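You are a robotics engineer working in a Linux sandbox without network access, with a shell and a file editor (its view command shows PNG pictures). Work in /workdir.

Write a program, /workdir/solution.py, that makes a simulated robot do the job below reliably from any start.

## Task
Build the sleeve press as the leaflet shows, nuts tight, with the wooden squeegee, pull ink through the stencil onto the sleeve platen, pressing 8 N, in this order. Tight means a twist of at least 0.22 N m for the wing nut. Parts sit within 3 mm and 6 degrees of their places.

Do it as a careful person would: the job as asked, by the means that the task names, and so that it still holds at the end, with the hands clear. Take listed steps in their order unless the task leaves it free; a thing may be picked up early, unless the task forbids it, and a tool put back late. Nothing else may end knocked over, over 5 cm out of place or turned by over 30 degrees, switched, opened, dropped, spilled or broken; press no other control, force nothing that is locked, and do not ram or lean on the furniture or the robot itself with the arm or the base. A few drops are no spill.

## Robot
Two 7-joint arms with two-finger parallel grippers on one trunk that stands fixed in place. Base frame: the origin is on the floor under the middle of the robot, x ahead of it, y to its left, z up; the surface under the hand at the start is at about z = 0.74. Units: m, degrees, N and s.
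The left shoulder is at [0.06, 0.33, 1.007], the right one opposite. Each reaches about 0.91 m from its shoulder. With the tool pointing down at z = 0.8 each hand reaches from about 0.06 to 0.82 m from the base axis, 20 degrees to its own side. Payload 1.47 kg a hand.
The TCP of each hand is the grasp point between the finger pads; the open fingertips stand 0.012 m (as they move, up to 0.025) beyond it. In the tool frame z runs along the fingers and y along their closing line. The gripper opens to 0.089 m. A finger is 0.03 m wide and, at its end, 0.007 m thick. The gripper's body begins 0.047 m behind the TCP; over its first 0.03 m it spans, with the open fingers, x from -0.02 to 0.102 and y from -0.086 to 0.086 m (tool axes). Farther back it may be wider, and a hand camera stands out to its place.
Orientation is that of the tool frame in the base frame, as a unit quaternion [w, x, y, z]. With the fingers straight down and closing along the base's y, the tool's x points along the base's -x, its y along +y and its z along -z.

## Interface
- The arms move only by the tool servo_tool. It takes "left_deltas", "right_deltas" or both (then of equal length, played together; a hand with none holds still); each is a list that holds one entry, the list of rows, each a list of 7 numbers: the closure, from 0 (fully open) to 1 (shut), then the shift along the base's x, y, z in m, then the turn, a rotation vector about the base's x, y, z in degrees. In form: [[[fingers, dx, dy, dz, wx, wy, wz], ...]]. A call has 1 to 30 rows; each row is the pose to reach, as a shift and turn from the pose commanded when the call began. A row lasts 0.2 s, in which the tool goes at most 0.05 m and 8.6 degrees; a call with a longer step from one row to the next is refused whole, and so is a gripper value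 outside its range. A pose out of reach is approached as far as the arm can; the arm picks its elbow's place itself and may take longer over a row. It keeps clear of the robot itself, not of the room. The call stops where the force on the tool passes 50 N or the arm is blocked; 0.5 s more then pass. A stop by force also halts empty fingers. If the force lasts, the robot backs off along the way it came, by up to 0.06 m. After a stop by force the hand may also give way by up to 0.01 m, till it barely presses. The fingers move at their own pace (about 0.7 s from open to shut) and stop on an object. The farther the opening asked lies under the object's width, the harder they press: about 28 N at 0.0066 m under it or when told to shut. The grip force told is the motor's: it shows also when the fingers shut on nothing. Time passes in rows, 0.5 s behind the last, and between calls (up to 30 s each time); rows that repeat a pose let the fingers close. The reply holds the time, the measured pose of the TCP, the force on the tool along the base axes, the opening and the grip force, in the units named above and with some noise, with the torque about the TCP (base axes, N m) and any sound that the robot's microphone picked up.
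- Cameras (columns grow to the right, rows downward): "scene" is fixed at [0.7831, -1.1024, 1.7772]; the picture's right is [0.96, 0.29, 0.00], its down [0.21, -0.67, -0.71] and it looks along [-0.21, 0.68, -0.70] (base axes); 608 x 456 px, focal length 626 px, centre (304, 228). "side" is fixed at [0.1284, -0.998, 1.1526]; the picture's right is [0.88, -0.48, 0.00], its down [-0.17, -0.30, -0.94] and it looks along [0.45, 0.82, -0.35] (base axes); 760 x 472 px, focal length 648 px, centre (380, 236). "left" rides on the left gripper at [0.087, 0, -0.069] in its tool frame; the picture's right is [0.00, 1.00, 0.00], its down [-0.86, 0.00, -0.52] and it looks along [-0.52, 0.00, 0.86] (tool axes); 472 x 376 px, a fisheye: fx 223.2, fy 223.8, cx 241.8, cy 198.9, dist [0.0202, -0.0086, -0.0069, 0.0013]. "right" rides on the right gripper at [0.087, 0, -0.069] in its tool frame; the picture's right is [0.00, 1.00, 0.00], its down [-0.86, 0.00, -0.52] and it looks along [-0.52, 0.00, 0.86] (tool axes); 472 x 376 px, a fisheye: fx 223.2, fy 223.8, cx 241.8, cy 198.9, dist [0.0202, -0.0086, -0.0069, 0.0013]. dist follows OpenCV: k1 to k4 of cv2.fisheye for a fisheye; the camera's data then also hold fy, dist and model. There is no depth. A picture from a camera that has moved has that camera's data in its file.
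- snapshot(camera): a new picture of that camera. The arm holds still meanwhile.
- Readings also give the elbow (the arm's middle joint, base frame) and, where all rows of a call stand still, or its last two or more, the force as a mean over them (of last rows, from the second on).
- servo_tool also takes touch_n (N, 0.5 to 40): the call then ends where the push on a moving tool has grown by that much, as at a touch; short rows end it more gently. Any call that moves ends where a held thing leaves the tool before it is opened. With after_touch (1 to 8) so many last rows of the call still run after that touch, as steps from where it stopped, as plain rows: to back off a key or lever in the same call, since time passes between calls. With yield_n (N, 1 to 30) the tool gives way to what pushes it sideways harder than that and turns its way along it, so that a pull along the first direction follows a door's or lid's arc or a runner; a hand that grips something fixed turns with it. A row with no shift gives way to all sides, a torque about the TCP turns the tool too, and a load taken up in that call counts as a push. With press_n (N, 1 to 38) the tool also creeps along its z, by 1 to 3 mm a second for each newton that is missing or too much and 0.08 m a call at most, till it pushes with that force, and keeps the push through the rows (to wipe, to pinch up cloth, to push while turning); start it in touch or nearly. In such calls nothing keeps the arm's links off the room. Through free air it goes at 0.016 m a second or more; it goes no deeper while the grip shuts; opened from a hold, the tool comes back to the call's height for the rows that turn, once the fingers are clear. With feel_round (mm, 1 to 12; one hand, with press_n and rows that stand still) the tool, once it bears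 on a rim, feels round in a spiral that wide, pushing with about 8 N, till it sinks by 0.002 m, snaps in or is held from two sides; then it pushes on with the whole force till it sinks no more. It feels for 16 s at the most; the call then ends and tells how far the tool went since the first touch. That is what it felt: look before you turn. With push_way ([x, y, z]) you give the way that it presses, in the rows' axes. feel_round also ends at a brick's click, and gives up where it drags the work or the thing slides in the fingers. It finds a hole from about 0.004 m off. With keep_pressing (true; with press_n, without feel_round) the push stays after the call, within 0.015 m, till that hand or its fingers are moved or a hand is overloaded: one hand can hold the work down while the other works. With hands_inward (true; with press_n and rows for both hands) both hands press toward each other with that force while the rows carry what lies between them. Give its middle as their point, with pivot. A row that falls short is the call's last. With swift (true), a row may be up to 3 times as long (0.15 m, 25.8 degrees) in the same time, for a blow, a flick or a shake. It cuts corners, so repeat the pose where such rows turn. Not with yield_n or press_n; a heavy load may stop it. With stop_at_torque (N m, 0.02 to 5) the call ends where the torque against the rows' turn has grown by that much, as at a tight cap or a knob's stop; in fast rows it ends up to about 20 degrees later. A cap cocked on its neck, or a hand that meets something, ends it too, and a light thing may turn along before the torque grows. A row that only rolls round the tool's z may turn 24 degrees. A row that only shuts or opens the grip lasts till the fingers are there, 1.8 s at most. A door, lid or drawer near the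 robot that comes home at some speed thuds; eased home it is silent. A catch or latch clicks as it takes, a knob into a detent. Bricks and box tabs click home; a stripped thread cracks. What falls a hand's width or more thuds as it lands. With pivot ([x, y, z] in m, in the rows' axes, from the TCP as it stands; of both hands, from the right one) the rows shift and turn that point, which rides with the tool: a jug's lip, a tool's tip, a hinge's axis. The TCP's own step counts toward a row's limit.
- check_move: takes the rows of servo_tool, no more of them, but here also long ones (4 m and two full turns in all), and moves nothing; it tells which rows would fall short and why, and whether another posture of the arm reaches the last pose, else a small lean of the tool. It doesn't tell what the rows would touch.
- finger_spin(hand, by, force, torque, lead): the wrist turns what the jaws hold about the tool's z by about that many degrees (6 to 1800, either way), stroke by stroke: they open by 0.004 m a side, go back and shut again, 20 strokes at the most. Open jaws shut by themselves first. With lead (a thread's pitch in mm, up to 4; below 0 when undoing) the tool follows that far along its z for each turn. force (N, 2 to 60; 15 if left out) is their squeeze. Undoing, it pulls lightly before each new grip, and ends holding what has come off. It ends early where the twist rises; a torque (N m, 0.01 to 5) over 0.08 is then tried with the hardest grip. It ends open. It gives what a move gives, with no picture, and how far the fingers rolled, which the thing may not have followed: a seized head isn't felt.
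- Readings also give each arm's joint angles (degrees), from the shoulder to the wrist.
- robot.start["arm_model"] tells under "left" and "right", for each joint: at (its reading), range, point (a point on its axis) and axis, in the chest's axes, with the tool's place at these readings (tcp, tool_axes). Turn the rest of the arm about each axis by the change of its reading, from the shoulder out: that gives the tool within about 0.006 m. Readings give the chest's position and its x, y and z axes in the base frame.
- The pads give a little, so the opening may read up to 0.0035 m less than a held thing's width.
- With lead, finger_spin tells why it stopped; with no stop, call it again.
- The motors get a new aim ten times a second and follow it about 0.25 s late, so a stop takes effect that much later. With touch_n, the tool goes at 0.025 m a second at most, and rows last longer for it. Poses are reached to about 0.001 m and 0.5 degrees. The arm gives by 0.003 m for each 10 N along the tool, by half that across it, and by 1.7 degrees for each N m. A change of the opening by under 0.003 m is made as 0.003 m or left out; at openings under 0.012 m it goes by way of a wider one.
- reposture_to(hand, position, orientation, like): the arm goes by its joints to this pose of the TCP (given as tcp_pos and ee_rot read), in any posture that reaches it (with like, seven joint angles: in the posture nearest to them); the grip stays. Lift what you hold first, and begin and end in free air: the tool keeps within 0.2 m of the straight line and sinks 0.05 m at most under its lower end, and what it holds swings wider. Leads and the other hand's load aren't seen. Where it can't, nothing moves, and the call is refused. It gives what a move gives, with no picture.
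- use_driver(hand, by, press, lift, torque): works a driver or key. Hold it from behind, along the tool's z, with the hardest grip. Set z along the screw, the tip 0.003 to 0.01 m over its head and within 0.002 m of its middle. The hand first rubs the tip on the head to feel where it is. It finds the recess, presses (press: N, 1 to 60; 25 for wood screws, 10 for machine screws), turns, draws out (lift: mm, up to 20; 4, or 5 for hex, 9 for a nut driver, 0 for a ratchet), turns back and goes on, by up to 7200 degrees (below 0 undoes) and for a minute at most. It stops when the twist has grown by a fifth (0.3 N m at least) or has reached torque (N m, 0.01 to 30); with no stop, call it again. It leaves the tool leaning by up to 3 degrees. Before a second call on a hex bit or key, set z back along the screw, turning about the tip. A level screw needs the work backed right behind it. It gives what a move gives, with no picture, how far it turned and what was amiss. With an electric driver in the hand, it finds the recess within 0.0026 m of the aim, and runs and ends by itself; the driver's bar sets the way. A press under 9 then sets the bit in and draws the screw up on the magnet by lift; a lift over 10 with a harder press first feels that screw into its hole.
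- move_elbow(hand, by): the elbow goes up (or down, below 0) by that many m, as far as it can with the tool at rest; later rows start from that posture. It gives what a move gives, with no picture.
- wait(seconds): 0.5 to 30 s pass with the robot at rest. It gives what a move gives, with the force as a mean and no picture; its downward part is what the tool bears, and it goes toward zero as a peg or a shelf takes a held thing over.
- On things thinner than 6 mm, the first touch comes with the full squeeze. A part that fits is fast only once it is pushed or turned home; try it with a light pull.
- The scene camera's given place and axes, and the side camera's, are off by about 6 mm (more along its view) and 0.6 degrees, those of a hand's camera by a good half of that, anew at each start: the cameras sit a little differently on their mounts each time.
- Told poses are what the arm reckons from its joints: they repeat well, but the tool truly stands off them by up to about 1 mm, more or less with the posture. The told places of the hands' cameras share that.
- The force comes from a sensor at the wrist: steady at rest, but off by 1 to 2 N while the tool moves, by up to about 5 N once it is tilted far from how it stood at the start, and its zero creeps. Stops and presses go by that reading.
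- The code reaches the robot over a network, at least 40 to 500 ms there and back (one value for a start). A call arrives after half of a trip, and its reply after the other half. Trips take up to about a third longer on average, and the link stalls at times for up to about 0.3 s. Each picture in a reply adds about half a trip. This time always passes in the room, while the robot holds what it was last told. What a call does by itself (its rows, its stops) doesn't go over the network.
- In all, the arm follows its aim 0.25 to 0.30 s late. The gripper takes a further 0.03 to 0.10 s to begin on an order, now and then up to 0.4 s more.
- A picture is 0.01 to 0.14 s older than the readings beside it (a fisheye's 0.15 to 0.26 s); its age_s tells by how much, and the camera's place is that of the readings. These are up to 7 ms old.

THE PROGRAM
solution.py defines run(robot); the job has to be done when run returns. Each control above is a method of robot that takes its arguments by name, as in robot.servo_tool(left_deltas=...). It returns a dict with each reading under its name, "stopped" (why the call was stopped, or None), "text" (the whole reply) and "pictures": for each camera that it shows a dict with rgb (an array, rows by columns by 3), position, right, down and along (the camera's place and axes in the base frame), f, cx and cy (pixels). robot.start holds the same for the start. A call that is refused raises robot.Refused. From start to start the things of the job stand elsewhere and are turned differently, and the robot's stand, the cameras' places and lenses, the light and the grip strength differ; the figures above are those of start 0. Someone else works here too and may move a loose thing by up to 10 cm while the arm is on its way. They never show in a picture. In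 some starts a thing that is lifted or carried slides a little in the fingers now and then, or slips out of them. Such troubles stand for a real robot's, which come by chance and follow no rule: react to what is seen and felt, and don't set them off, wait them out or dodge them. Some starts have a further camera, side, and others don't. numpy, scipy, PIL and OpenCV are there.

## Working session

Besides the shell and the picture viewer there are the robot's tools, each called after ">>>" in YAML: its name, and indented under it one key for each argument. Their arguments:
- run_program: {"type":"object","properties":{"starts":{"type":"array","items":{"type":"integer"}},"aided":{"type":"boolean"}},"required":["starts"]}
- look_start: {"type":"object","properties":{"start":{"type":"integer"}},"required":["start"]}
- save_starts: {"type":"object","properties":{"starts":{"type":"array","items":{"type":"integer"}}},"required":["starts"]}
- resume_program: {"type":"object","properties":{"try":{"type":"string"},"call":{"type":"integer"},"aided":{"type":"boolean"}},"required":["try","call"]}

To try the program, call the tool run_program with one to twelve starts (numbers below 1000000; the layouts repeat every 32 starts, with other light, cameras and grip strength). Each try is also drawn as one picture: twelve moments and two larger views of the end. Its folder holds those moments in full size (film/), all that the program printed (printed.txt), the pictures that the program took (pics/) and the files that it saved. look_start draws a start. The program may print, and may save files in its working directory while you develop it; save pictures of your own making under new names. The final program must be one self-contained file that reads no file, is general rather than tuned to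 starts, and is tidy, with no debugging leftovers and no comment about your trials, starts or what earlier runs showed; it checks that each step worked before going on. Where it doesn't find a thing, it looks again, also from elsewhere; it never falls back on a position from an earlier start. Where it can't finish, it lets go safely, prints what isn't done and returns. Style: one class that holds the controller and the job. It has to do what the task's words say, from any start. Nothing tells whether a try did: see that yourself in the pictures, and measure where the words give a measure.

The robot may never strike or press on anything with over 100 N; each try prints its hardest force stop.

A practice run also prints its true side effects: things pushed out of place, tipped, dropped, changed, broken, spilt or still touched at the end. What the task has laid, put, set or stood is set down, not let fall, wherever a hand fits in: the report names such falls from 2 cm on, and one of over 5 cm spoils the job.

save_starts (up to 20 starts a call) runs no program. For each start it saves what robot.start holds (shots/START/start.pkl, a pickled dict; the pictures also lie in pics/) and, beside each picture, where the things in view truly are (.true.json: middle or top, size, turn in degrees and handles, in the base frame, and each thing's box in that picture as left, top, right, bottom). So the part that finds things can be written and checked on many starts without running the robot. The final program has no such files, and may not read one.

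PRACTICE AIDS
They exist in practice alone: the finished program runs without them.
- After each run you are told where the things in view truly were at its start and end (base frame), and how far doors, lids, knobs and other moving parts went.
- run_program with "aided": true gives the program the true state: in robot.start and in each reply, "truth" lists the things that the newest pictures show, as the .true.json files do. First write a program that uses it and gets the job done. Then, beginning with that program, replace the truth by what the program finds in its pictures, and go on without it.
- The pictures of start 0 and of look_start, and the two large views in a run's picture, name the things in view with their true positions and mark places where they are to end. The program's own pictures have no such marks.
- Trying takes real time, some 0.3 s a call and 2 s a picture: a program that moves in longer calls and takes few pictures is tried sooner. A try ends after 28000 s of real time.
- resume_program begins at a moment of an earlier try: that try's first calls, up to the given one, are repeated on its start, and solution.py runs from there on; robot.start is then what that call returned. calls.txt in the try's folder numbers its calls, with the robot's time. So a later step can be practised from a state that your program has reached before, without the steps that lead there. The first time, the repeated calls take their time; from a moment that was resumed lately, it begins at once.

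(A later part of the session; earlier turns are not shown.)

>>> run_program:
  starts: [321,322,324,328,335,337,341,342,343,347,348,349]
  aided: true

```text
start 321: the program ran to its end; ended at 1296 s after 711 calls; force stops 0; side effects: sp nut0 on the floor; picture: runs/028_start321/film.png
truly, at the start (base frame, m): rail spacer middle [0.478, -0.277, 0.761], turned -113.0 degrees; rail washer middle [0.631, -0.355, 0.762], turned -90.0 degrees; rail spacer middle [0.377, -0.357, 0.749], turned 99.0 degrees; rail washer middle [0.631, -0.411, 0.762], turned -90.0 degrees; register rail middle [0.696, -0.295, 0.762], turned -90.0 degrees; platen riser middle [0.571, -0.287, 0.761], turned -90.0 degrees; sleeve platen middle [0.571, -0.198, 0.758], turned -90.0 degrees; sleeve screen middle [0.615, 0.365, 0.769], turned -90.0 degrees; wing nut middle [0.401, -0.156, 0.75], turned 68.0 degrees; screen pad middle [0.412, -0.087, 0.767], turned -41.0 degrees; wing nut middle [0.454, -0.425, 0.76], turned 32.0 degrees; screen pad middle [0.525, 0.198, 0.767], turned -39.0 degrees; register fork middle [0.417, 0.395, 0.76], turned 101.0 degrees; wooden squeegee middle [0.407, 0.305, 0.789], turned 85.0 degrees; press base middle [0.571, 0.01, 0.783], turned -90.0 degrees; press board middle [0.571, 0.01, 0.755], turned -90.0 degrees
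truly, at the end (base frame, m): rail spacer middle [0.676, -0.094, 0.779], turned -111.0 degrees; rail washer middle [0.676, -0.094, 0.802], turned -88.0 degrees; rail spacer middle [0.675, 0.115, 0.779], turned -115.0 degrees; rail washer middle [0.676, 0.116, 0.801], turned -60.0 degrees; register rail middle [0.675, 0.01, 0.798], turned -90.0 degrees; platen riser middle [0.572, -0.287, 0.761], turned -90.0 degrees; sleeve platen middle [0.572, -0.198, 0.758], turned -90.0 degrees; sleeve screen middle [0.615, 0.365, 0.769], turned -90.0 degrees; wing nut middle [-0.093, -1.205, 0.006], turned -21.0 degrees; screen pad middle [0.414, -0.089, 0.767], turned -47.0 degrees; wing nut middle [0.676, -0.094, 0.813], turned 114.0 degrees; screen pad middle [0.526, 0.197, 0.767], turned -47.0 degrees; register fork middle [0.417, 0.395, 0.76], turned 101.0 degrees; wooden squeegee middle [0.407, 0.305, 0.789], turned 85.0 degrees
fitting a nut: the grip missed
fitting a nut: the grip missed
fitting a nut: the grip missed
fitting a nut: the grip missed
fitting a nut: the grip missed
fitting a nut: the grip missed
fitting a nut: it is not where it was
wing nut tightened with 0.45 N m
fitting a nut: it is not where it was
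fitting a nut: it is not to be seen
fitting a nut: it is not where it was
fitting a nut: it is not where it was
fitting a nut: it is not to be seen
fitting a nut: it is not to be seen
fitting a nut: it is not to be seen
fitting a nut: it is not where it was
fitting a nut: it is not to be seen
Not done: fitting a nut, fitting a fork, fitting a riser, fitting a platen, fitting a pad, fitting a pad, fitting a screen, printing, putting the squeegee back.
t=1296 calls=711 pics=205 cpu=181 mem=269

start 322: the program ran to its end; ended at 1693 s after 905 calls; force stops 0; side effects: none; picture: runs/028_start322/film.png
truly, at the start (base frame, m): rail spacer middle [0.412, -0.309, 0.761], turned 129.0 degrees; rail washer middle [0.481, -0.305, 0.762], turned -90.0 degrees; rail spacer middle [0.348, -0.376, 0.761], turned -163.0 degrees; rail washer middle [0.481, -0.361, 0.762], turned -90.0 degrees; register rail middle [0.546, -0.245, 0.762], turned -90.0 degrees; platen riser middle [0.421, -0.237, 0.761], turned -90.0 degrees; sleeve platen middle [0.429, -0.162, 0.758], turned 82.0 degrees; sleeve screen middle [0.465, 0.415, 0.769], turned -90.0 degrees; wing nut middle [0.407, -0.366, 0.76], turned -42.0 degrees; screen pad middle [0.232, 0.448, 0.755], turned 174.0 degrees; wing nut middle [0.26, -0.159, 0.76], turned -127.0 degrees; screen pad middle [0.3, 0.576, 0.755], turned -99.0 degrees; register fork middle [0.297, 0.372, 0.76], turned -170.0 degrees; wooden squeegee middle [0.331, 0.253, 0.789], turned 46.0 degrees; press base middle [0.421, 0.06, 0.783], turned -90.0 degrees; press board middle [0.421, 0.06, 0.755], turned -90.0 degrees
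truly, at the end (base frame, m): rail spacer middle [0.525, -0.046, 0.779], turned 128.0 degrees; rail washer middle [0.526, -0.046, 0.802], turned -89.0 degrees; rail spacer middle [0.525, 0.164, 0.779], turned -149.0 degrees; rail washer middle [0.526, 0.163, 0.802], turned -90.0 degrees; register rail middle [0.525, 0.059, 0.798], turned -90.0 degrees; platen riser middle [0.416, 0.059, 0.779], turned -90.0 degrees; sleeve platen middle [0.416, 0.059, 0.793], turned 90.0 degrees; sleeve screen middle [0.425, 0.059, 0.809], turned -90.0 degrees; wing nut middle [0.526, 0.164, 0.813], turned -117.0 degrees; screen pad middle [0.311, 0.005, 0.792], turned 57.0 degrees; wing nut middle [0.525, -0.046, 0.813], turned 112.0 degrees; screen pad middle [0.311, 0.115, 0.792], turned -138.0 degrees; register fork middle [0.525, 0.059, 0.812], turned 90.0 degrees; wooden squeegee middle [0.33, 0.253, 0.789], turned 46.0 degrees; red t-shirt middle [0.46, -0.637, 0.766], its own corners (two of the hem, then the upper outer ends) [[0.453, -0.655, 0.741], [0.511, -0.621, 0.741], [0.547, -0.599, 0.745], [0.387, -0.703, 0.741]], the middle of its top edge [0.575, -0.636, 0.741], 24% lying open
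fitting a nut: the grip missed
wing nut tightened with 0.53 N m
fitting a nut: stopped in row 6 (right hand): the held thing left the tool; the commanded pose is now the measured one
wing nut tightened with 0.41 N m
printing: the blade does not meet the stencil
stroke pulled with 7.6 N; 97% of the print shows
Done.
t=1693 calls=905 pics=169 cpu=65 mem=269

start 324: the program ran to its end; ended at 1869 s after 1043 calls; force stops 0; side effects: none; picture: runs/028_start324/film.png
truly, at the start (base frame, m): rail spacer middle [0.325, 0.035, 0.749], turned 101.0 degrees; rail washer middle [0.581, -0.305, 0.762], turned -90.0 degrees; rail spacer middle [0.395, -0.263, 0.761], turned 85.0 degrees; rail washer middle [0.581, -0.361, 0.762], turned -90.0 degrees; register rail middle [0.646, -0.245, 0.762], turned -90.0 degrees; platen riser middle [0.503, -0.225, 0.761], turned -70.0 degrees; sleeve platen middle [0.521, -0.148, 0.758], turned -90.0 degrees; sleeve screen middle [0.565, 0.415, 0.769], turned -90.0 degrees; wing nut middle [0.384, -0.33, 0.76], turned -28.0 degrees; screen pad middle [0.371, 0.337, 0.767], turned 89.0 degrees; wing nut middle [0.488, -0.401, 0.749], turned 136.0 degrees; screen pad middle [0.355, 0.418, 0.767], turned 125.0 degrees; register fork middle [0.378, 0.515, 0.757], turned -64.0 degrees; wooden squeegee middle [0.442, 0.276, 0.789], turned -95.0 degrees; press base middle [0.521, 0.06, 0.783], turned -90.0 degrees; press board middle [0.521, 0.06, 0.755], turned -90.0 degrees
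truly, at the end (base frame, m): rail spacer middle [0.626, 0.165, 0.779], turned -102.0 degrees; rail washer middle [0.625, -0.046, 0.801], turned -89.0 degrees; rail spacer middle [0.626, -0.046, 0.779], turned 108.0 degrees; rail washer middle [0.625, 0.165, 0.801], turned -81.0 degrees; register rail middle [0.626, 0.059, 0.798], turned -90.0 degrees; platen riser middle [0.517, 0.059, 0.779], turned -90.0 degrees; sleeve platen middle [0.516, 0.059, 0.793], turned -90.0 degrees; sleeve screen middle [0.526, 0.06, 0.809], turned -90.0 degrees; wing nut middle [0.625, -0.046, 0.813], turned 151.0 degrees; screen pad middle [0.411, 0.005, 0.792], turned -120.0 degrees; wing nut middle [0.625, 0.164, 0.813], turned 163.0 degrees; screen pad middle [0.411, 0.115, 0.792], turned 126.0 degrees; register fork middle [0.626, 0.059, 0.811], turned -90.0 degrees; wooden squeegee middle [0.442, 0.275, 0.789], turned -95.0 degrees; red t-shirt middle [0.56, -0.637, 0.766], its own corners (two of the hem, then the upper outer ends) [[0.552, -0.655, 0.741], [0.611, -0.621, 0.741], [0.647, -0.599, 0.745], [0.487, -0.703, 0.741]], the middle of its top edge [0.675, -0.637, 0.741], 24% lying open
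fitting a spacer: it is not to be seen
fitting a spacer: it is not to be seen
fitting a spacer: it is not to be seen
fitting a spacer: it is not to be seen
fitting a spacer: it is not to be seen
fitting a spacer: it is not to be seen
wing nut tightened with 0.57 N m
fitting a nut: it had to be pushed free first
wing nut tightened with 0.43 N m
fitting a fork: it does not click home
fitting a fork: it is fast already
stroke pulled with 7.8 N; 97% of the print shows
Done.
t=1869 calls=1043 pics=226 cpu=152 mem=268

start 328: the program ran to its end; ended at 1804 s after 1110 calls; force stops 0; side effects: none; picture: runs/028_start328/film.png
truly, at the start (base frame, m): rail spacer middle [0.499, -0.426, 0.761], turned -132.0 degrees; rail washer middle [0.631, -0.355, 0.762], turned -90.0 degrees; rail spacer middle [0.518, -0.334, 0.761], turned -163.0 degrees; rail washer middle [0.631, -0.411, 0.762], turned -90.0 degrees; register rail middle [0.758, -0.269, 0.761], turned 3.0 degrees; platen riser middle [0.423, -0.359, 0.761], turned 173.0 degrees; sleeve platen middle [0.498, -0.203, 0.758], turned 88.0 degrees; sleeve screen middle [0.615, 0.365, 0.769], turned -90.0 degrees; wing nut middle [0.57, -0.313, 0.76], turned -50.0 degrees; screen pad middle [0.408, 0.288, 0.767], turned -170.0 degrees; wing nut middle [0.616, -0.169, 0.76], turned 154.0 degrees; screen pad middle [0.477, 0.395, 0.767], turned -116.0 degrees; register fork middle [0.432, 0.208, 0.76], turned -90.0 degrees; wooden squeegee middle [0.611, 0.22, 0.789], turned -90.0 degrees; press base middle [0.571, 0.01, 0.783], turned -90.0 degrees; press board middle [0.571, 0.01, 0.755], turned -90.0 degrees
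truly, at the end (base frame, m): rail spacer middle [0.676, 0.116, 0.779], turned -113.0 degrees; rail washer middle [0.676, -0.094, 0.801], turned -87.0 degrees; rail spacer middle [0.676, -0.094, 0.779], turned -155.0 degrees; rail washer middle [0.676, 0.116, 0.802], turned -126.0 degrees; register rail middle [0.676, 0.011, 0.798], turned 90.0 degrees; platen riser middle [0.567, 0.011, 0.779], turned 90.0 degrees; sleeve platen middle [0.567, 0.011, 0.793], turned 90.0 degrees; sleeve screen middle [0.576, 0.01, 0.809], turned -90.0 degrees; wing nut middle [0.675, 0.116, 0.813], turned -121.0 degrees; screen pad middle [0.462, -0.045, 0.792], turned -142.0 degrees; wing nut middle [0.676, -0.094, 0.813], turned -21.0 degrees; screen pad middle [0.461, 0.065, 0.792], turned -84.0 degrees; register fork middle [0.676, 0.011, 0.812], turned 90.0 degrees; wooden squeegee middle [0.613, 0.22, 0.789], turned -90.0 degrees
fitting a nut: it slipped out of the fingers
wing nut tightened with 0.52 N m
fitting a nut: it does not go down
fitting a nut: it does not go down
wing nut tightened with 0.52 N m
fitting a platen: stopped in row 6 (right hand): the held thing left the tool; the commanded pose is now the measured one
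fitting a pad: it had to be pushed free first
printing: the blade does not meet the stencil
printing: the blade does not meet the stencil
stroke pulled with 9.0 N; 96% of the print shows
Done.
t=1804 calls=1110 pics=199 cpu=70 mem=269

start 335: the program ran to its end; ended at 908 s after 456 calls; force stops 0; side effects: none; picture: runs/028_start335/film.png
truly, at the start (base frame, m): rail spacer middle [0.361, -0.171, 0.761], turned -114.0 degrees; rail washer middle [0.581, -0.305, 0.762], turned -90.0 degrees; rail spacer middle [0.415, -0.295, 0.761], turned 94.0 degrees; rail washer middle [0.581, -0.361, 0.762], turned -90.0 degrees; register rail middle [0.739, -0.234, 0.759], turned -172.0 degrees; platen riser middle [0.499, -0.355, 0.761], turned -150.0 degrees; sleeve platen middle [0.521, -0.148, 0.758], turned -90.0 degrees; sleeve screen middle [0.565, 0.415, 0.769], turned -90.0 degrees; wing nut middle [0.617, -0.374, 0.76], turned 90.0 degrees; screen pad middle [0.343, 0.182, 0.762], turned -164.0 degrees; wing nut middle [0.653, -0.306, 0.76], turned 121.0 degrees; screen pad middle [0.359, 0.492, 0.767], turned -52.0 degrees; register fork middle [0.392, 0.446, 0.76], turned -171.0 degrees; wooden squeegee middle [0.561, 0.27, 0.789], turned -90.0 degrees; press base middle [0.521, 0.06, 0.783], turned -90.0 degrees; press board middle [0.521, 0.06, 0.755], turned -90.0 degrees
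truly, at the end (base frame, m): rail spacer middle [0.625, -0.045, 0.779], turned -112.0 degrees; rail washer middle [0.625, -0.044, 0.801], turned -91.0 degrees; rail spacer middle [0.625, 0.165, 0.779], turned 92.0 degrees; rail washer middle [0.626, 0.164, 0.802], turned -21.0 degrees; register rail middle [0.626, 0.06, 0.798], turned -90.0 degrees; platen riser middle [0.499, -0.355, 0.761], turned -149.0 degrees; sleeve platen middle [0.521, -0.148, 0.758], turned -90.0 degrees; sleeve screen middle [0.565, 0.415, 0.769], turned -90.0 degrees; wing nut middle [0.542, -0.047, 0.791], turned 178.0 degrees; screen pad middle [0.343, 0.182, 0.761], turned -165.0 degrees; wing nut middle [0.544, -0.047, 0.78], turned -152.0 degrees; screen pad middle [0.36, 0.49, 0.767], turned -58.0 degrees; register fork middle [0.392, 0.446, 0.76], turned -171.0 degrees; wooden squeegee middle [0.561, 0.27, 0.789], turned -90.0 degrees; red t-shirt middle [0.56, -0.637, 0.766], its own corners (two of the hem, then the upper outer ends) [[0.552, -0.655, 0.741], [0.611, -0.621, 0.741], [0.647, -0.599, 0.745], [0.487, -0.703, 0.741]], the middle of its top edge [0.675, -0.637, 0.741], 24% lying open
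fitting a nut: it is not where it was
fitting a nut: something is in the way
fitting a nut: it is not where it was
fitting a nut: it is not to be seen
fitting a nut: it is not to be seen
fitting a nut: it is not to be seen
fitting a nut: it is not to be seen
fitting a nut: it is not to be seen
fitting a nut: it is not to be seen
Not done: fitting a nut, fitting a nut, fitting a fork, fitting a riser, fitting a platen, fitting a pad, fitting a pad, fitting a screen, printing, putting the squeegee back.
t=908 calls=456 pics=140 cpu=126 mem=269

start 337: the program ran to its end; ended at 1624 s after 990 calls; force stops 0; side effects: none; picture: runs/028_start337/film.png
truly, at the start (base frame, m): rail spacer middle [0.528, -0.431, 0.761], turned -115.0 degrees; rail washer middle [0.681, -0.455, 0.762], turned -90.0 degrees; rail spacer middle [0.476, -0.45, 0.761], turned 6.0 degrees; rail washer middle [0.681, -0.511, 0.762], turned -90.0 degrees; register rail middle [0.746, -0.395, 0.762], turned -90.0 degrees; platen riser middle [0.621, -0.387, 0.761], turned -90.0 degrees; sleeve platen middle [0.621, -0.298, 0.758], turned -90.0 degrees; sleeve screen middle [0.665, 0.265, 0.769], turned -90.0 degrees; wing nut middle [0.555, -0.507, 0.76], turned 156.0 degrees; screen pad middle [0.516, 0.158, 0.767], turned -63.0 degrees; wing nut middle [0.452, -0.521, 0.752], turned 69.0 degrees; screen pad middle [0.578, 0.139, 0.767], turned 41.0 degrees; register fork middle [0.472, 0.248, 0.76], turned -123.0 degrees; wooden squeegee middle [0.64, 0.079, 0.789], turned -2.0 degrees; press base middle [0.621, -0.09, 0.783], turned -90.0 degrees; press board middle [0.621, -0.09, 0.755], turned -90.0 degrees
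truly, at the end (base frame, m): rail spacer middle [0.725, -0.194, 0.779], turned -129.0 degrees; rail washer middle [0.726, -0.195, 0.801], turned -91.0 degrees; rail spacer middle [0.726, 0.015, 0.779], turned 34.0 degrees; rail washer middle [0.726, 0.015, 0.801], turned -9.0 degrees; register rail middle [0.725, -0.091, 0.798], turned 90.0 degrees; platen riser middle [0.617, -0.09, 0.779], turned -90.0 degrees; sleeve platen middle [0.616, -0.09, 0.793], turned -90.0 degrees; sleeve screen middle [0.625, -0.09, 0.809], turned -90.0 degrees; wing nut middle [0.725, -0.195, 0.813], turned 164.0 degrees; screen pad middle [0.511, -0.035, 0.792], turned -101.0 degrees; wing nut middle [0.725, 0.015, 0.813], turned -27.0 degrees; screen pad middle [0.511, -0.145, 0.792], turned 135.0 degrees; register fork middle [0.725, -0.091, 0.811], turned 90.0 degrees; wooden squeegee middle [0.64, 0.079, 0.789], turned -2.0 degrees
wing nut tightened with 0.45 N m
fitting a nut: it had to be pushed free first
fitting a nut: it had to be pushed free first
fitting a nut: it had to be pushed free first
fitting a nut: it had to be pushed free first
fitting a nut: it had to be pushed free first
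fitting a nut: it had to be pushed free first
wing nut tightened with 0.58 N m
fitting a pad: it had to be pushed free first
stroke pulled with 7.5 N; 99% of the print shows
Done.
t=1624 calls=990 pics=186 cpu=91 mem=269

start 341: the program ran to its end; ended at 1718 s after 882 calls; force stops 0; side effects: none; picture: runs/028_start341/film.png
truly, at the start (base frame, m): rail spacer middle [0.597, -0.248, 0.761], turned -141.0 degrees; rail washer middle [0.631, -0.305, 0.762], turned -90.0 degrees; rail spacer middle [0.409, -0.019, 0.761], turned -76.0 degrees; rail washer middle [0.631, -0.361, 0.762], turned -90.0 degrees; register rail middle [0.696, -0.245, 0.762], turned -90.0 degrees; platen riser middle [0.52, -0.359, 0.761], turned -83.0 degrees; sleeve platen middle [0.571, -0.148, 0.758], turned -90.0 degrees; sleeve screen middle [0.615, 0.415, 0.769], turned -90.0 degrees; wing nut middle [0.413, -0.366, 0.758], turned 45.0 degrees; screen pad middle [0.493, 0.249, 0.767], turned -83.0 degrees; wing nut middle [0.539, -0.302, 0.76], turned -161.0 degrees; screen pad middle [0.518, 0.304, 0.767], turned -171.0 degrees; register fork middle [0.435, 0.45, 0.76], turned 160.0 degrees; wooden squeegee middle [0.562, 0.245, 0.789], turned 41.0 degrees; press base middle [0.571, 0.06, 0.783], turned -90.0 degrees; press board middle [0.571, 0.06, 0.755], turned -90.0 degrees
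truly, at the end (base frame, m): rail spacer middle [0.675, -0.046, 0.779], turned -133.0 degrees; rail washer middle [0.676, -0.045, 0.802], turned -91.0 degrees; rail spacer middle [0.676, 0.164, 0.779], turned -61.0 degrees; rail washer middle [0.676, 0.164, 0.802], turned -60.0 degrees; register rail middle [0.676, 0.059, 0.798], turned -90.0 degrees; platen riser middle [0.567, 0.061, 0.779], turned -90.0 degrees; sleeve platen middle [0.566, 0.061, 0.793], turned -90.0 degrees; sleeve screen middle [0.615, 0.415, 0.769], turned -90.0 degrees; wing nut middle [0.676, 0.165, 0.813], turned 53.0 degrees; screen pad middle [0.515, 0.237, 0.767], turned 10.0 degrees; wing nut middle [0.675, -0.045, 0.813], turned -159.0 degrees; screen pad middle [0.461, 0.005, 0.792], turned 141.0 degrees; register fork middle [0.676, 0.059, 0.812], turned 90.0 degrees; wooden squeegee middle [0.562, 0.245, 0.789], turned 41.0 degrees
wing nut tightened with 0.46 N m
wing nut tightened with 0.66 N m
fitting a pad: it had to be pushed free first
fitting a pad: it had to be pushed free first
fitting a pad: it had to be pushed free first
fitting a pad: it had to be pushed free first
fitting a pad: it had to be pushed free first
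fitting a pad: it had to be pushed free first
fitting a pad: it had to be pushed free first
fitting a pad: it had to be pushed free first
fitting a pad: it had to be pushed free first
fitting a pad: it had to be pushed free first
fitting a pad: it had to be pushed free first
fitting a pad: it had to be pushed free first
fitting a pad: it had to be pushed free first
fitting a pad: it had to be pushed free first
fitting a pad: it had to be pushed free first
fitting a pad: it had to be pushed free first
Not done: fitting a pad, fitting a screen, printing, putting the squeegee back.
t=1718 calls=882 pics=200 cpu=82 mem=269

start 342: the program ran to its end; ended at 1548 s after 934 calls; force stops 0; side effects: none; picture: runs/028_start342/film.png
truly, at the start (base frame, m): rail spacer middle [0.388, -0.261, 0.749], turned -90.0 degrees; rail washer middle [0.631, -0.355, 0.762], turned -90.0 degrees; rail spacer middle [0.581, -0.369, 0.761], turned 65.0 degrees; rail washer middle [0.631, -0.411, 0.762], turned -90.0 degrees; register rail middle [0.761, -0.266, 0.761], turned 4.0 degrees; platen riser middle [0.396, -0.35, 0.758], turned -166.0 degrees; sleeve platen middle [0.583, -0.225, 0.758], turned 174.0 degrees; sleeve screen middle [0.615, 0.365, 0.769], turned -90.0 degrees; wing nut middle [0.512, -0.208, 0.76], turned -179.0 degrees; screen pad middle [0.427, 0.395, 0.767], turned -2.0 degrees; wing nut middle [0.511, -0.281, 0.76], turned -145.0 degrees; screen pad middle [0.377, 0.29, 0.761], turned 162.0 degrees; register fork middle [0.451, 0.326, 0.76], turned -21.0 degrees; wooden squeegee middle [0.611, 0.22, 0.789], turned -90.0 degrees; press base middle [0.571, 0.01, 0.783], turned -90.0 degrees; press board middle [0.571, 0.01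, 0.755], turned -90.0 degrees
truly, at the end (base frame, m): rail spacer middle [0.676, 0.115, 0.779], turned 141.0 degrees; rail washer middle [0.675, -0.096, 0.801], turned -89.0 degrees; rail spacer middle [0.676, -0.095, 0.779], turned 63.0 degrees; rail washer middle [0.676, 0.115, 0.801], turned 7.0 degrees; register rail middle [0.675, 0.01, 0.798], turned 90.0 degrees; platen riser middle [0.567, 0.009, 0.779], turned -90.0 degrees; sleeve platen middle [0.567, 0.009, 0.793], turned 89.0 degrees; sleeve screen middle [0.576, 0.01, 0.809], turned -90.0 degrees; wing nut middle [0.676, -0.096, 0.813], turned 99.0 degrees; screen pad middle [0.462, 0.065, 0.792], turned 103.0 degrees; wing nut middle [0.676, 0.114, 0.813], turned 154.0 degrees; screen pad middle [0.462, -0.045, 0.792], turned -179.0 degrees; register fork middle [0.675, 0.01, 0.811], turned 89.0 degrees; wooden squeegee middle [0.611, 0.22, 0.789], turned -89.0 degrees
fitting a nut: it does not go down
wing nut tightened with 0.52 N m
wing nut tightened with 0.68 N m
stroke pulled with 7.5 N; 97% of the print shows
Done.
t=1548 calls=934 pics=159 cpu=56 mem=270

start 343: the program ran to its end; ended at 1550 s after 918 calls; force stops 0; side effects: none; picture: runs/028_start343/film.png
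truly, at the start (base frame, m): rail spacer middle [0.382, -0.129, 0.749], turned 87.0 degrees; rail washer middle [0.631, -0.305, 0.762], turned -90.0 degrees; rail spacer middle [0.435, -0.305, 0.761], turned 166.0 degrees; rail washer middle [0.631, -0.361, 0.762], turned -90.0 degrees; register rail middle [0.786, -0.256, 0.759], turned -2.0 degrees; platen riser middle [0.571, -0.237, 0.761], turned -90.0 degrees; sleeve platen middle [0.571, -0.148, 0.758], turned -90.0 degrees; sleeve screen middle [0.615, 0.415, 0.769], turned -90.0 degrees; wing nut middle [0.528, -0.384, 0.76], turned 0.0 degrees; screen pad middle [0.464, 0.417, 0.767], turned -63.0 degrees; wing nut middle [0.451, -0.397, 0.749], turned -139.0 degrees; screen pad middle [0.409, 0.344, 0.767], turned 97.0 degrees; register fork middle [0.568, 0.276, 0.76], turned -111.0 degrees; wooden squeegee middle [0.44, 0.507, 0.789], turned -20.0 degrees; press base middle [0.571, 0.06, 0.783], turned -90.0 degrees; press board middle [0.571, 0.06, 0.755], turned -90.0 degrees
truly, at the end (base frame, m): rail washer middle [0.675, -0.045, 0.801], turned -92.0 degrees; rail spacer middle [0.676, -0.045, 0.779], turned 166.0 degrees; rail washer middle [0.676, 0.165, 0.801], turned -57.0 degrees; register rail middle [0.676, 0.061, 0.798], turned 90.0 degrees; platen riser middle [0.567, 0.059, 0.779], turned -90.0 degrees; sleeve platen middle [0.566, 0.06, 0.793], turned -90.0 degrees; sleeve screen middle [0.575, 0.06, 0.809], turned -90.0 degrees; wing nut middle [0.675, -0.045, 0.813], turned 153.0 degrees; screen pad middle [0.461, 0.115, 0.792], turned -104.0 degrees; wing nut middle [0.675, 0.165, 0.813], turned -167.0 degrees; screen pad middle [0.461, 0.005, 0.792], turned -87.0 degrees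; register fork middle [0.676, 0.061, 0.811], turned 90.0 degrees; wooden squeegee middle [0.44, 0.508, 0.789], turned -20.0 degrees
wing nut tightened with 0.58 N m
fitting a nut: it had to be pushed free first
fitting a nut: the grip missed
fitting a nut: it is not where it was
wing nut tightened with 0.45 N m
fitting a fork: the grip missed
stroke pulled with 8.4 N; 100% of the print shows
Done.
t=1550 calls=918 pics=181 cpu=80 mem=269

start 347: the program ran to its end; ended at 1415 s after 870 calls; force stops 0; side effects: none; picture: runs/028_start347/film.png
truly, at the start (base frame, m): rail spacer middle [0.273, -0.287, 0.761], turned -152.0 degrees; rail washer middle [0.481, -0.455, 0.762], turned -90.0 degrees; rail spacer middle [0.246, -0.357, 0.749], turned -90.0 degrees; rail washer middle [0.481, -0.511, 0.762], turned -90.0 degrees; register rail middle [0.639, -0.411, 0.759], turned 149.0 degrees; platen riser middle [0.414, -0.331, 0.761], turned 94.0 degrees; sleeve platen middle [0.267, -0.517, 0.758], turned 7.0 degrees; sleeve screen middle [0.465, 0.265, 0.769], turned -90.0 degrees; wing nut middle [0.423, -0.527, 0.76], turned 140.0 degrees; screen pad middle [0.312, 0.342, 0.767], turned -107.0 degrees; wing nut middle [0.472, -0.281, 0.76], turned 18.0 degrees; screen pad middle [0.28, 0.085, 0.767], turned 78.0 degrees; register fork middle [0.257, 0.222, 0.758], turned 165.0 degrees; wooden squeegee middle [0.384, 0.127, 0.789], turned 23.0 degrees; press base middle [0.421, -0.09, 0.783], turned -90.0 degrees; press board middle [0.421, -0.09, 0.755], turned -90.0 degrees
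truly, at the end (base frame, m): rail spacer middle [0.526, 0.015, 0.779], turned -138.0 degrees; rail washer middle [0.526, -0.194, 0.802], turned -91.0 degrees; rail spacer middle [0.526, -0.195, 0.779], turned -84.0 degrees; rail washer middle [0.526, 0.015, 0.802], turned -90.0 degrees; register rail middle [0.526, -0.091, 0.798], turned -90.0 degrees; platen riser middle [0.417, -0.09, 0.779], turned 90.0 degrees; sleeve platen middle [0.417, -0.09, 0.793], turned 90.0 degrees; sleeve screen middle [0.425, -0.09, 0.809], turned -90.0 degrees; wing nut middle [0.526, 0.015, 0.813], turned -119.0 degrees; screen pad middle [0.312, -0.035, 0.792], turned -92.0 degrees; wing nut middle [0.526, -0.195, 0.813], turned -119.0 degrees; screen pad middle [0.312, -0.145, 0.792], turned -122.0 degrees; register fork middle [0.526, -0.091, 0.812], turned 90.0 degrees; wooden squeegee middle [0.384, 0.127, 0.789], turned 24.0 degrees
wing nut tightened with 0.46 N m
wing nut tightened with 0.48 N m
stroke pulled with 7.2 N; 100% of the print shows
Done.
t=1415 calls=870 pics=157 cpu=56 mem=269

start 348: the program ran to its end; ended at 1877 s after 977 calls; force stops 0; side effects: none; picture: runs/028_start348/film.png
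truly, at the start (base frame, m): rail spacer middle [0.426, -0.108, 0.749], turned 79.0 degrees; rail washer middle [0.681, -0.355, 0.762], turned -90.0 degrees; rail spacer middle [0.433, -0.162, 0.749], turned -99.0 degrees; rail washer middle [0.681, -0.411, 0.762], turned -90.0 degrees; register rail middle [0.746, -0.295, 0.762], turned -90.0 degrees; platen riser middle [0.568, -0.227, 0.761], turned 111.0 degrees; sleeve platen middle [0.557, -0.497, 0.752], turned 121.0 degrees; sleeve screen middle [0.665, 0.365, 0.769], turned -90.0 degrees; wing nut middle [0.68, -0.196, 0.76], turned -64.0 degrees; screen pad middle [0.458, 0.199, 0.767], turned -38.0 degrees; wing nut middle [0.589, -0.379, 0.76], turned -2.0 degrees; screen pad middle [0.522, 0.326, 0.767], turned -21.0 degrees; register fork middle [0.513, 0.425, 0.76], turned 137.0 degrees; wooden squeegee middle [0.574, 0.241, 0.789], turned -80.0 degrees; press base middle [0.621, 0.01, 0.783], turned -90.0 degrees; press board middle [0.621, 0.01, 0.755], turned -90.0 degrees
truly, at the end (base frame, m): rail spacer middle [0.726, -0.095, 0.779], turned -58.0 degrees; rail washer middle [0.726, -0.094, 0.802], turned -88.0 degrees; rail spacer middle [0.725, 0.116, 0.779], turned 12.0 degrees; rail washer middle [0.724, 0.115, 0.801], turned -36.0 degrees; register rail middle [0.725, 0.011, 0.798], turned -90.0 degrees; platen riser middle [0.616, 0.01, 0.779], turned 90.0 degrees; sleeve platen middle [0.615, 0.011, 0.793], turned 90.0 degrees; sleeve screen middle [0.626, 0.01, 0.809], turned -90.0 degrees; wing nut middle [0.725, 0.115, 0.813], turned 129.0 degrees; screen pad middle [0.511, -0.045, 0.792], turned -114.0 degrees; wing nut middle [0.725, -0.095, 0.813], turned -118.0 degrees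; screen pad middle [0.511, 0.065, 0.792], turned -111.0 degrees; register fork middle [0.725, 0.011, 0.812], turned -90.0 degrees; wooden squeegee middle [0.576, 0.242, 0.789], turned -80.0 degrees
fitting a nut: it does not go down
wing nut tightened with 0.52 N m
wing nut tightened with 0.44 N m
fitting a platen: it slipped out of the fingers
printing: the blade does not meet the stencil
stroke pulled with 7.2 N; 100% of the print shows
Done.
t=1877 calls=977 pics=184 cpu=61 mem=270

start 349: the program ran to its end; ended at 1794 s after 1010 calls; force stops 0; side effects: none; picture: runs/028_start349/film.png
truly, at the start (base frame, m): rail spacer middle [0.271, -0.141, 0.761], turned 71.0 degrees; rail washer middle [0.481, -0.305, 0.762], turned -90.0 degrees; rail spacer middle [0.425, -0.371, 0.761], turned -8.0 degrees; rail washer middle [0.481, -0.361, 0.762], turned -90.0 degrees; register rail middle [0.631, -0.267, 0.759], turned -145.0 degrees; platen riser middle [0.35, -0.322, 0.761], turned 22.0 degrees; sleeve platen middle [0.421, -0.148, 0.758], turned -90.0 degrees; sleeve screen middle [0.465, 0.415, 0.769], turned -90.0 degrees; wing nut middle [0.275, -0.397, 0.75], turned 130.0 degrees; screen pad middle [0.408, 0.28, 0.767], turned 8.0 degrees; wing nut middle [0.336, -0.218, 0.76], turned -55.0 degrees; screen pad middle [0.355, 0.298, 0.767], turned -2.0 degrees; register fork middle [0.323, 0.407, 0.76], turned -70.0 degrees; wooden squeegee middle [0.26, 0.252, 0.789], turned -155.0 degrees; press base middle [0.421, 0.06, 0.783], turned -90.0 degrees; press board middle [0.421, 0.06, 0.755], turned -90.0 degrees
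truly, at the end (base frame, m): rail spacer middle [0.527, -0.045, 0.779], turned 64.0 degrees; rail washer middle [0.527, -0.045, 0.801], turned -94.0 degrees; rail spacer middle [0.527, 0.164, 0.779], turned 15.0 degrees; rail washer middle [0.527, 0.166, 0.802], turned -90.0 degrees; register rail middle [0.527, 0.06, 0.798], turned -90.0 degrees; platen riser middle [0.418, 0.061, 0.779], turned 90.0 degrees; sleeve platen middle [0.417, 0.061, 0.793], turned -90.0 degrees; sleeve screen middle [0.426, 0.059, 0.809], turned -90.0 degrees; wing nut middle [0.527, 0.165, 0.813], turned -147.0 degrees; screen pad middle [0.312, 0.005, 0.792], turned 55.0 degrees; wing nut middle [0.526, -0.045, 0.813], turned -66.0 degrees; screen pad middle [0.313, 0.115, 0.792], turned 27.0 degrees; register fork middle [0.527, 0.06, 0.812], turned 90.0 degrees; wooden squeegee middle [0.26, 0.251, 0.789], turned -154.0 degrees; red t-shirt middle [0.46, -0.637, 0.766], its own corners (two of the hem, then the upper outer ends) [[0.452, -0.655, 0.741], [0.511, -0.621, 0.741], [0.547, -0.599, 0.745], [0.387, -0.703, 0.741]], the middle of its top edge [0.575, -0.637, 0.741], 24% lying open
wing nut tightened with 0.52 N m
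fitting a nut: it had to be pushed free first
fitting a nut: it had to be pushed free first
fitting a nut: it does not go down
wing nut tightened with 0.47 N m
fitting a pad: it had to be pushed free first
printing: the blade does not meet the stencil
printing: the blade does not meet the stencil
stroke pulled with 8.0 N; 91% of the print shows
Done.
t=1794 calls=1010 pics=180 cpu=73 mem=270
```

```bash
cd /workdir
cd dev; python t33.py 028 nut | grep -v "l0 g1 tooly-\?0 .* ok"; echo; grep -h "untangled" ../runs/028_start32[12]/trace.txt | cut -c1-150 | head -4; grep -h -B3 "blade does not" ../runs/028_start{322,328,348,349}/trace.txt | grep descend | cut -c1-130
```

```text
321 243 [-179 -162  -22] t78 roll25 r w20 l0 g1 tooly12 x [28.8 -5.4] y [1.8 1.9] below [ 9.6 -6.9] dz1.2 w11.1 MISS
321 261 [-178 -165  -22] t78 roll28 r w20 l0 g1 tooly11 x [28.6 -4.7] y [5.  5.1] below [  8.3 -10.1] dz0.0 w9.2 MISS
321 280 [-177 -167  -22] t78 roll28 r w20 l0 g1 tooly11 x [26.2 -7.2] y [2.9 2.9] below [10.8 -7.2] dz2.0 w11.5 MISS
321 316 [-178 -166  -22] t77 roll28 r w20 l0 g1 tooly14 x [27.  -6.1] y [2.4 2.2] below [12.4 -6.4] dz2.4 w12.6 MISS
321 333 [-178 -167  -22] t80 roll28 r w20 l0 g1 tooly10 x [27.9 -5.5] y [4.1 4. ] below [ 8.3 -9.7] dz-0.1 w11.8 MISS
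321 352 [-177 -170  -22] t76 roll28 r w20 l0 g1 tooly14 x [28.9 -4.4] y [3.2 3. ] below [11.9 -6.5] dz2.2 w11.5 MISS
322 231 [-154 -228  -10] t90 roll-22 r w38 l0 g1 tooly0 x [-11.7 -11.8] y [-18.8  16.5] below [ 2.  16.1] dz0.9 w27.9 MISS
322 248 [-191 -226  -22] t93 roll18 r w38 l-26 g1 tooly-0 x [ 8.5 13.8] y [-18.4  17.8] below [12.1  1.5] dz0.1 w37.2 ok
322 431 [ -94 -343   -6] t118 roll-1 r w38 l-26 g1 tooly-0 x [11.8 11.6] y [-19.  19.] below [4.3 4.7] dz0.0 w38.0 ok
324 526 [ -38 -486  -22] t89 roll18 r w20 l0 g0 tooly-1 x [-25.7  10.4] y [-3.  -2.9] below [11.8 -0.1] dz0.0 w19.5 ok
328 284 [  -5 -118   11] t112 roll4 r w38 l-26 g1 tooly-0 x [10.6 12. ] y [-18.7  19.2] below [6.8 4.2] dz0.8 w37.8 ok
335 273 [  86 -431  -10] t88 roll-16 r w38 l0 g1 tooly-0 x [-3.7 -3.8] y [-18.8  17.6] below [ 2.5 13.3] dz0.5 w36.9 SLIP
335 298 [  92 -435   -7] t111 roll3 r w38 l-20 g1 tooly-0 x [10.8 11.4] y [-19.  19.] below [5.1 3.4] dz0.1 w38.1 ok
341 393 [-166 -419   -6] t116 roll0 r w38 l-26 g1 tooly0 x [10.9 11.1] y [-19.  19.] below [4.8 4.8] dz0.1 w37.9 ok
343 274 [ -43 -433  -10] t90 roll-17 r w38 l-7 g1 tooly0 x [ -9.1 -10.5] y [-17.8  18.5] below [ 3.6 14.7] dz1.3 w36.9 ok
343 423 [-118 -488  -22] t86 roll-17 r w38 l-26 g1 tooly-1 x [14.1  9.2] y [-17.9  18.3] below [-0.  10.4] dz-2.5 w27.9 MISS
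347 261 [  44 -183  -10] t89 roll18 r w38 l-20 g1 tooly0 x [10.1 14.2] y [-17.7  18.5] below [13.4  2.5] dz0.1 w37.1 ok

 939.8 #552  untangled [-99.1  -7.6 129.1 117.3   7.4  57.8 -18.7] [-13.5 -34.6  -9.8 128.5  -5.6  85.7  23.8] None
1075.8 #617  untangled [-143.7  -42.   142.1   82.2   27.1   65.4   -7. ] [-13.6 -34.6  -9.7 128.5  -5.6  85.6  23.8] None
1244.8 #687  untangled [-112.5  -12.2  143.1  110.8    8.4   59.6  -17.8] [-13.6 -34.4  -9.7 128.4  -5.4  85.7  23.7] None
1188.5 #621  untangled [ 53.7  21.  -25.9 109.4  11.8  51.4  22. ] [-13.3 -34.9 -10.  128.7  -5.7  85.6  23.8] None
1591.0 #856   = descend <64.0 -0.3 91.5|0> 9 -> 13.7 F [-0.4  0.1  1.3] M0.00 w22.0 <63.6 -0.1 105.2|0>
1658.0 #1030   = descend <64.0 0.1 91.5|0> 9 -> 13.5 F [0.3 0.9 0.4] M0.00 w21.8 <63.7 -0.4 105.0|0>
1710.2 #1060   = descend <64.0 0.9 91.5|0> 9 -> 14.0 F [0.9 0.  0.5] M0.00 w21.8 <64.2 0.5 105.5|0>
1776.0 #928   = descend <64.0 0.5 93.2|7> 9 -> 24.6 F [ 1.1 -0.7  0.5] M-0.02 w22.1 <64.3 0.1 117.8|7>
1625.4 #925   = descend <64.0 0.1 91.5|0> 9 -> 12.1 F [ 0.5 -0.7  2.1] M-0.01 w22.0 <64.1 0.4 103.6|0>
1686.0 #956   = descend <64.0 -0.2 91.5|0> 9 -> 22.3 F [ 0.5 -1.2  1.7] M-0.02 w22.0 <63.3 0.3 113.8|0>
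```

```bash
cd /workdir && awk '/locate nut|pick nut|nudge|!!|set_down|= descend|= grip/' runs/028_start321/trace.txt | awk '$1>370 && $1<640' | sed 's/-> None //; s/\[ */[/g; s/  */ /g' | cut -c1-125 | head -44
```

```text
 396.3 #242 locate nut ['<-178.6 -162.3 -22.2|78> 0.86+0.65']
 396.3 #243 pick nut<-178.6 -162.3 -22.2|78> t78 grasp(right w20 l0 g1)
 409.4 #250 = descend <-179.8 -175.4 2.5|12> 9 -> 1.2 F [0.5 -0.9 0.4] M0.02 w29.2 <-179.1 -175.8 3.7|12>
 411.8 #252 = grip 10 F [-5. -0.2 6.2] M-0.01 w11.1 <-180.8 -174.7 5.0|11>
 411.8 #252 !! pick the grip missed
 414.1 #253 = grip 21.1 F [0.3 -0.8 0.4] M0.02 w20.7 <-183.6 -174.4 5.1|11>
 421.8 #260 locate nut ['<-177.9 -164.9 -22.2|78> 0.86+0.67']
 421.8 #261 pick nut<-177.9 -164.9 -22.2|78> t78 grasp(right w20 l0 g1)
 436.0 #268 = descend <-178.1 -176.1 2.5|12> 9 -> 0.7 F [0.4 -0.8 0.4] M0.02 w28.9 <-178.1 -175.6 3.2|12>
 440.5 #271 = grip 10 F [-13.2 -4.4 13.2] M0.03 w9.2 <-181.4 -176.1 5.6|12>
 440.5 #271 !! pick the grip missed
 442.1 #272 = grip 19.2 F [0.5 -1.1 0.2] M0.02 w18.9 <-181.5 -176.1 5.7|11>
 449.8 #279 locate nut ['<-177.1 -166.7 -22.2|78> 0.87+0.65']
 449.8 #280 pick nut<-177.1 -166.7 -22.2|78> t78 grasp(right w20 l0 g1)
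 464.2 #287 = descend <-178.1 -178.0 2.6|12> 9 -> 0.5 F [0.4 -0.8 0.4] M0.01 w28.5 <-178.0 -177.6 3.1|12>
 466.2 #289 = grip 10 F [-6.3 -0.4 6.8] M0.04 w11.5 <-179.9 -176.7 5.2|12>
 466.2 #289 !! pick the grip missed
 468.8 #290 = grip 21.5 F [0.4 -0.7 0.4] M0.01 w21.5 <-183.0 -176.4 5.6|11>
 500.2 #308 locate nut ['<-121.5 -424.2 -9.7|88> 0.84+0.65', '<-178.6 -165.8 -20.9|84> 0.77+0.56', '<187.5 -183.2 -17.6|3> 0.
 524.3 #315 locate nut ['<-177.6 -166.1 -22.3|77> 0.85+0.60']
 524.3 #316 pick nut<-177.6 -166.1 -22.3|77> t77 grasp(right w20 l0 g1)
 538.7 #323 = descend <-179.0 -177.0 2.1|13> 9 -> 0.1 F [0.1 -1. 1.4] M0.02 w29.2 <-178.9 -177.6 2.2|14>
 540.9 #325 = grip 10 F [-6.6 -0.3 7. ] M0.10 w12.6 <-181.9 -175.4 4.6|13>
 540.9 #325 !! pick the grip missed
 548.2 #332 locate nut ['<-178.5 -166.6 -22.2|79> 0.87+0.63']
 548.2 #333 pick nut<-178.5 -166.6 -22.2|79> t80 grasp(right w20 l0 g1)
 562.5 #340 = descend <-179.1 -178.3 2.8|11> 9 -> 0.6 F [0.2 -0.5 0.6] M0.01 w29.2 <-179.1 -178.2 3.4|11>
 566.6 #343 = grip 10 F [-7.2 -1.9 8.3] M0.04 w11.8 <-180.0 -178.2 5.2|11>
 566.6 #343 !! pick the grip missed
 568.6 #344 = grip 21.8 F [0.5 -0.8 0.4] M0.02 w21.1 <-181.3 -178.5 5.3|11>
 575.7 #351 locate nut ['<-177.3 -170.2 -22.3|76> 0.85+0.59']
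 575.7 #352 pick nut<-177.3 -170.2 -22.3|76> t76 grasp(right w20 l0 g1)
 589.7 #359 = descend <-180.8 -183.0 2.0|14> 9 -> 0.4 F [0.2 -0.7 0.6] M0.03 w28.9 <-181.3 -183.1 2.4|14>
 591.6 #361 = grip 10 F [-3.3 -0.2 5.4] M0.07 w11.5 <-182.7 -182.5 4.6|14>
 591.6 #361 !! pick the grip missed
 599.4 #368 locate nut []
 599.4 #368 !! inspect it is not where it was
 599.4 #368 !! find it is not where it was
 627.8 #385 locate nut ['<-120.3 -424.7 -9.5|87> 0.83+0.71', '<182.5 -183.4 -10.4|89> 0.58+0.45']
```

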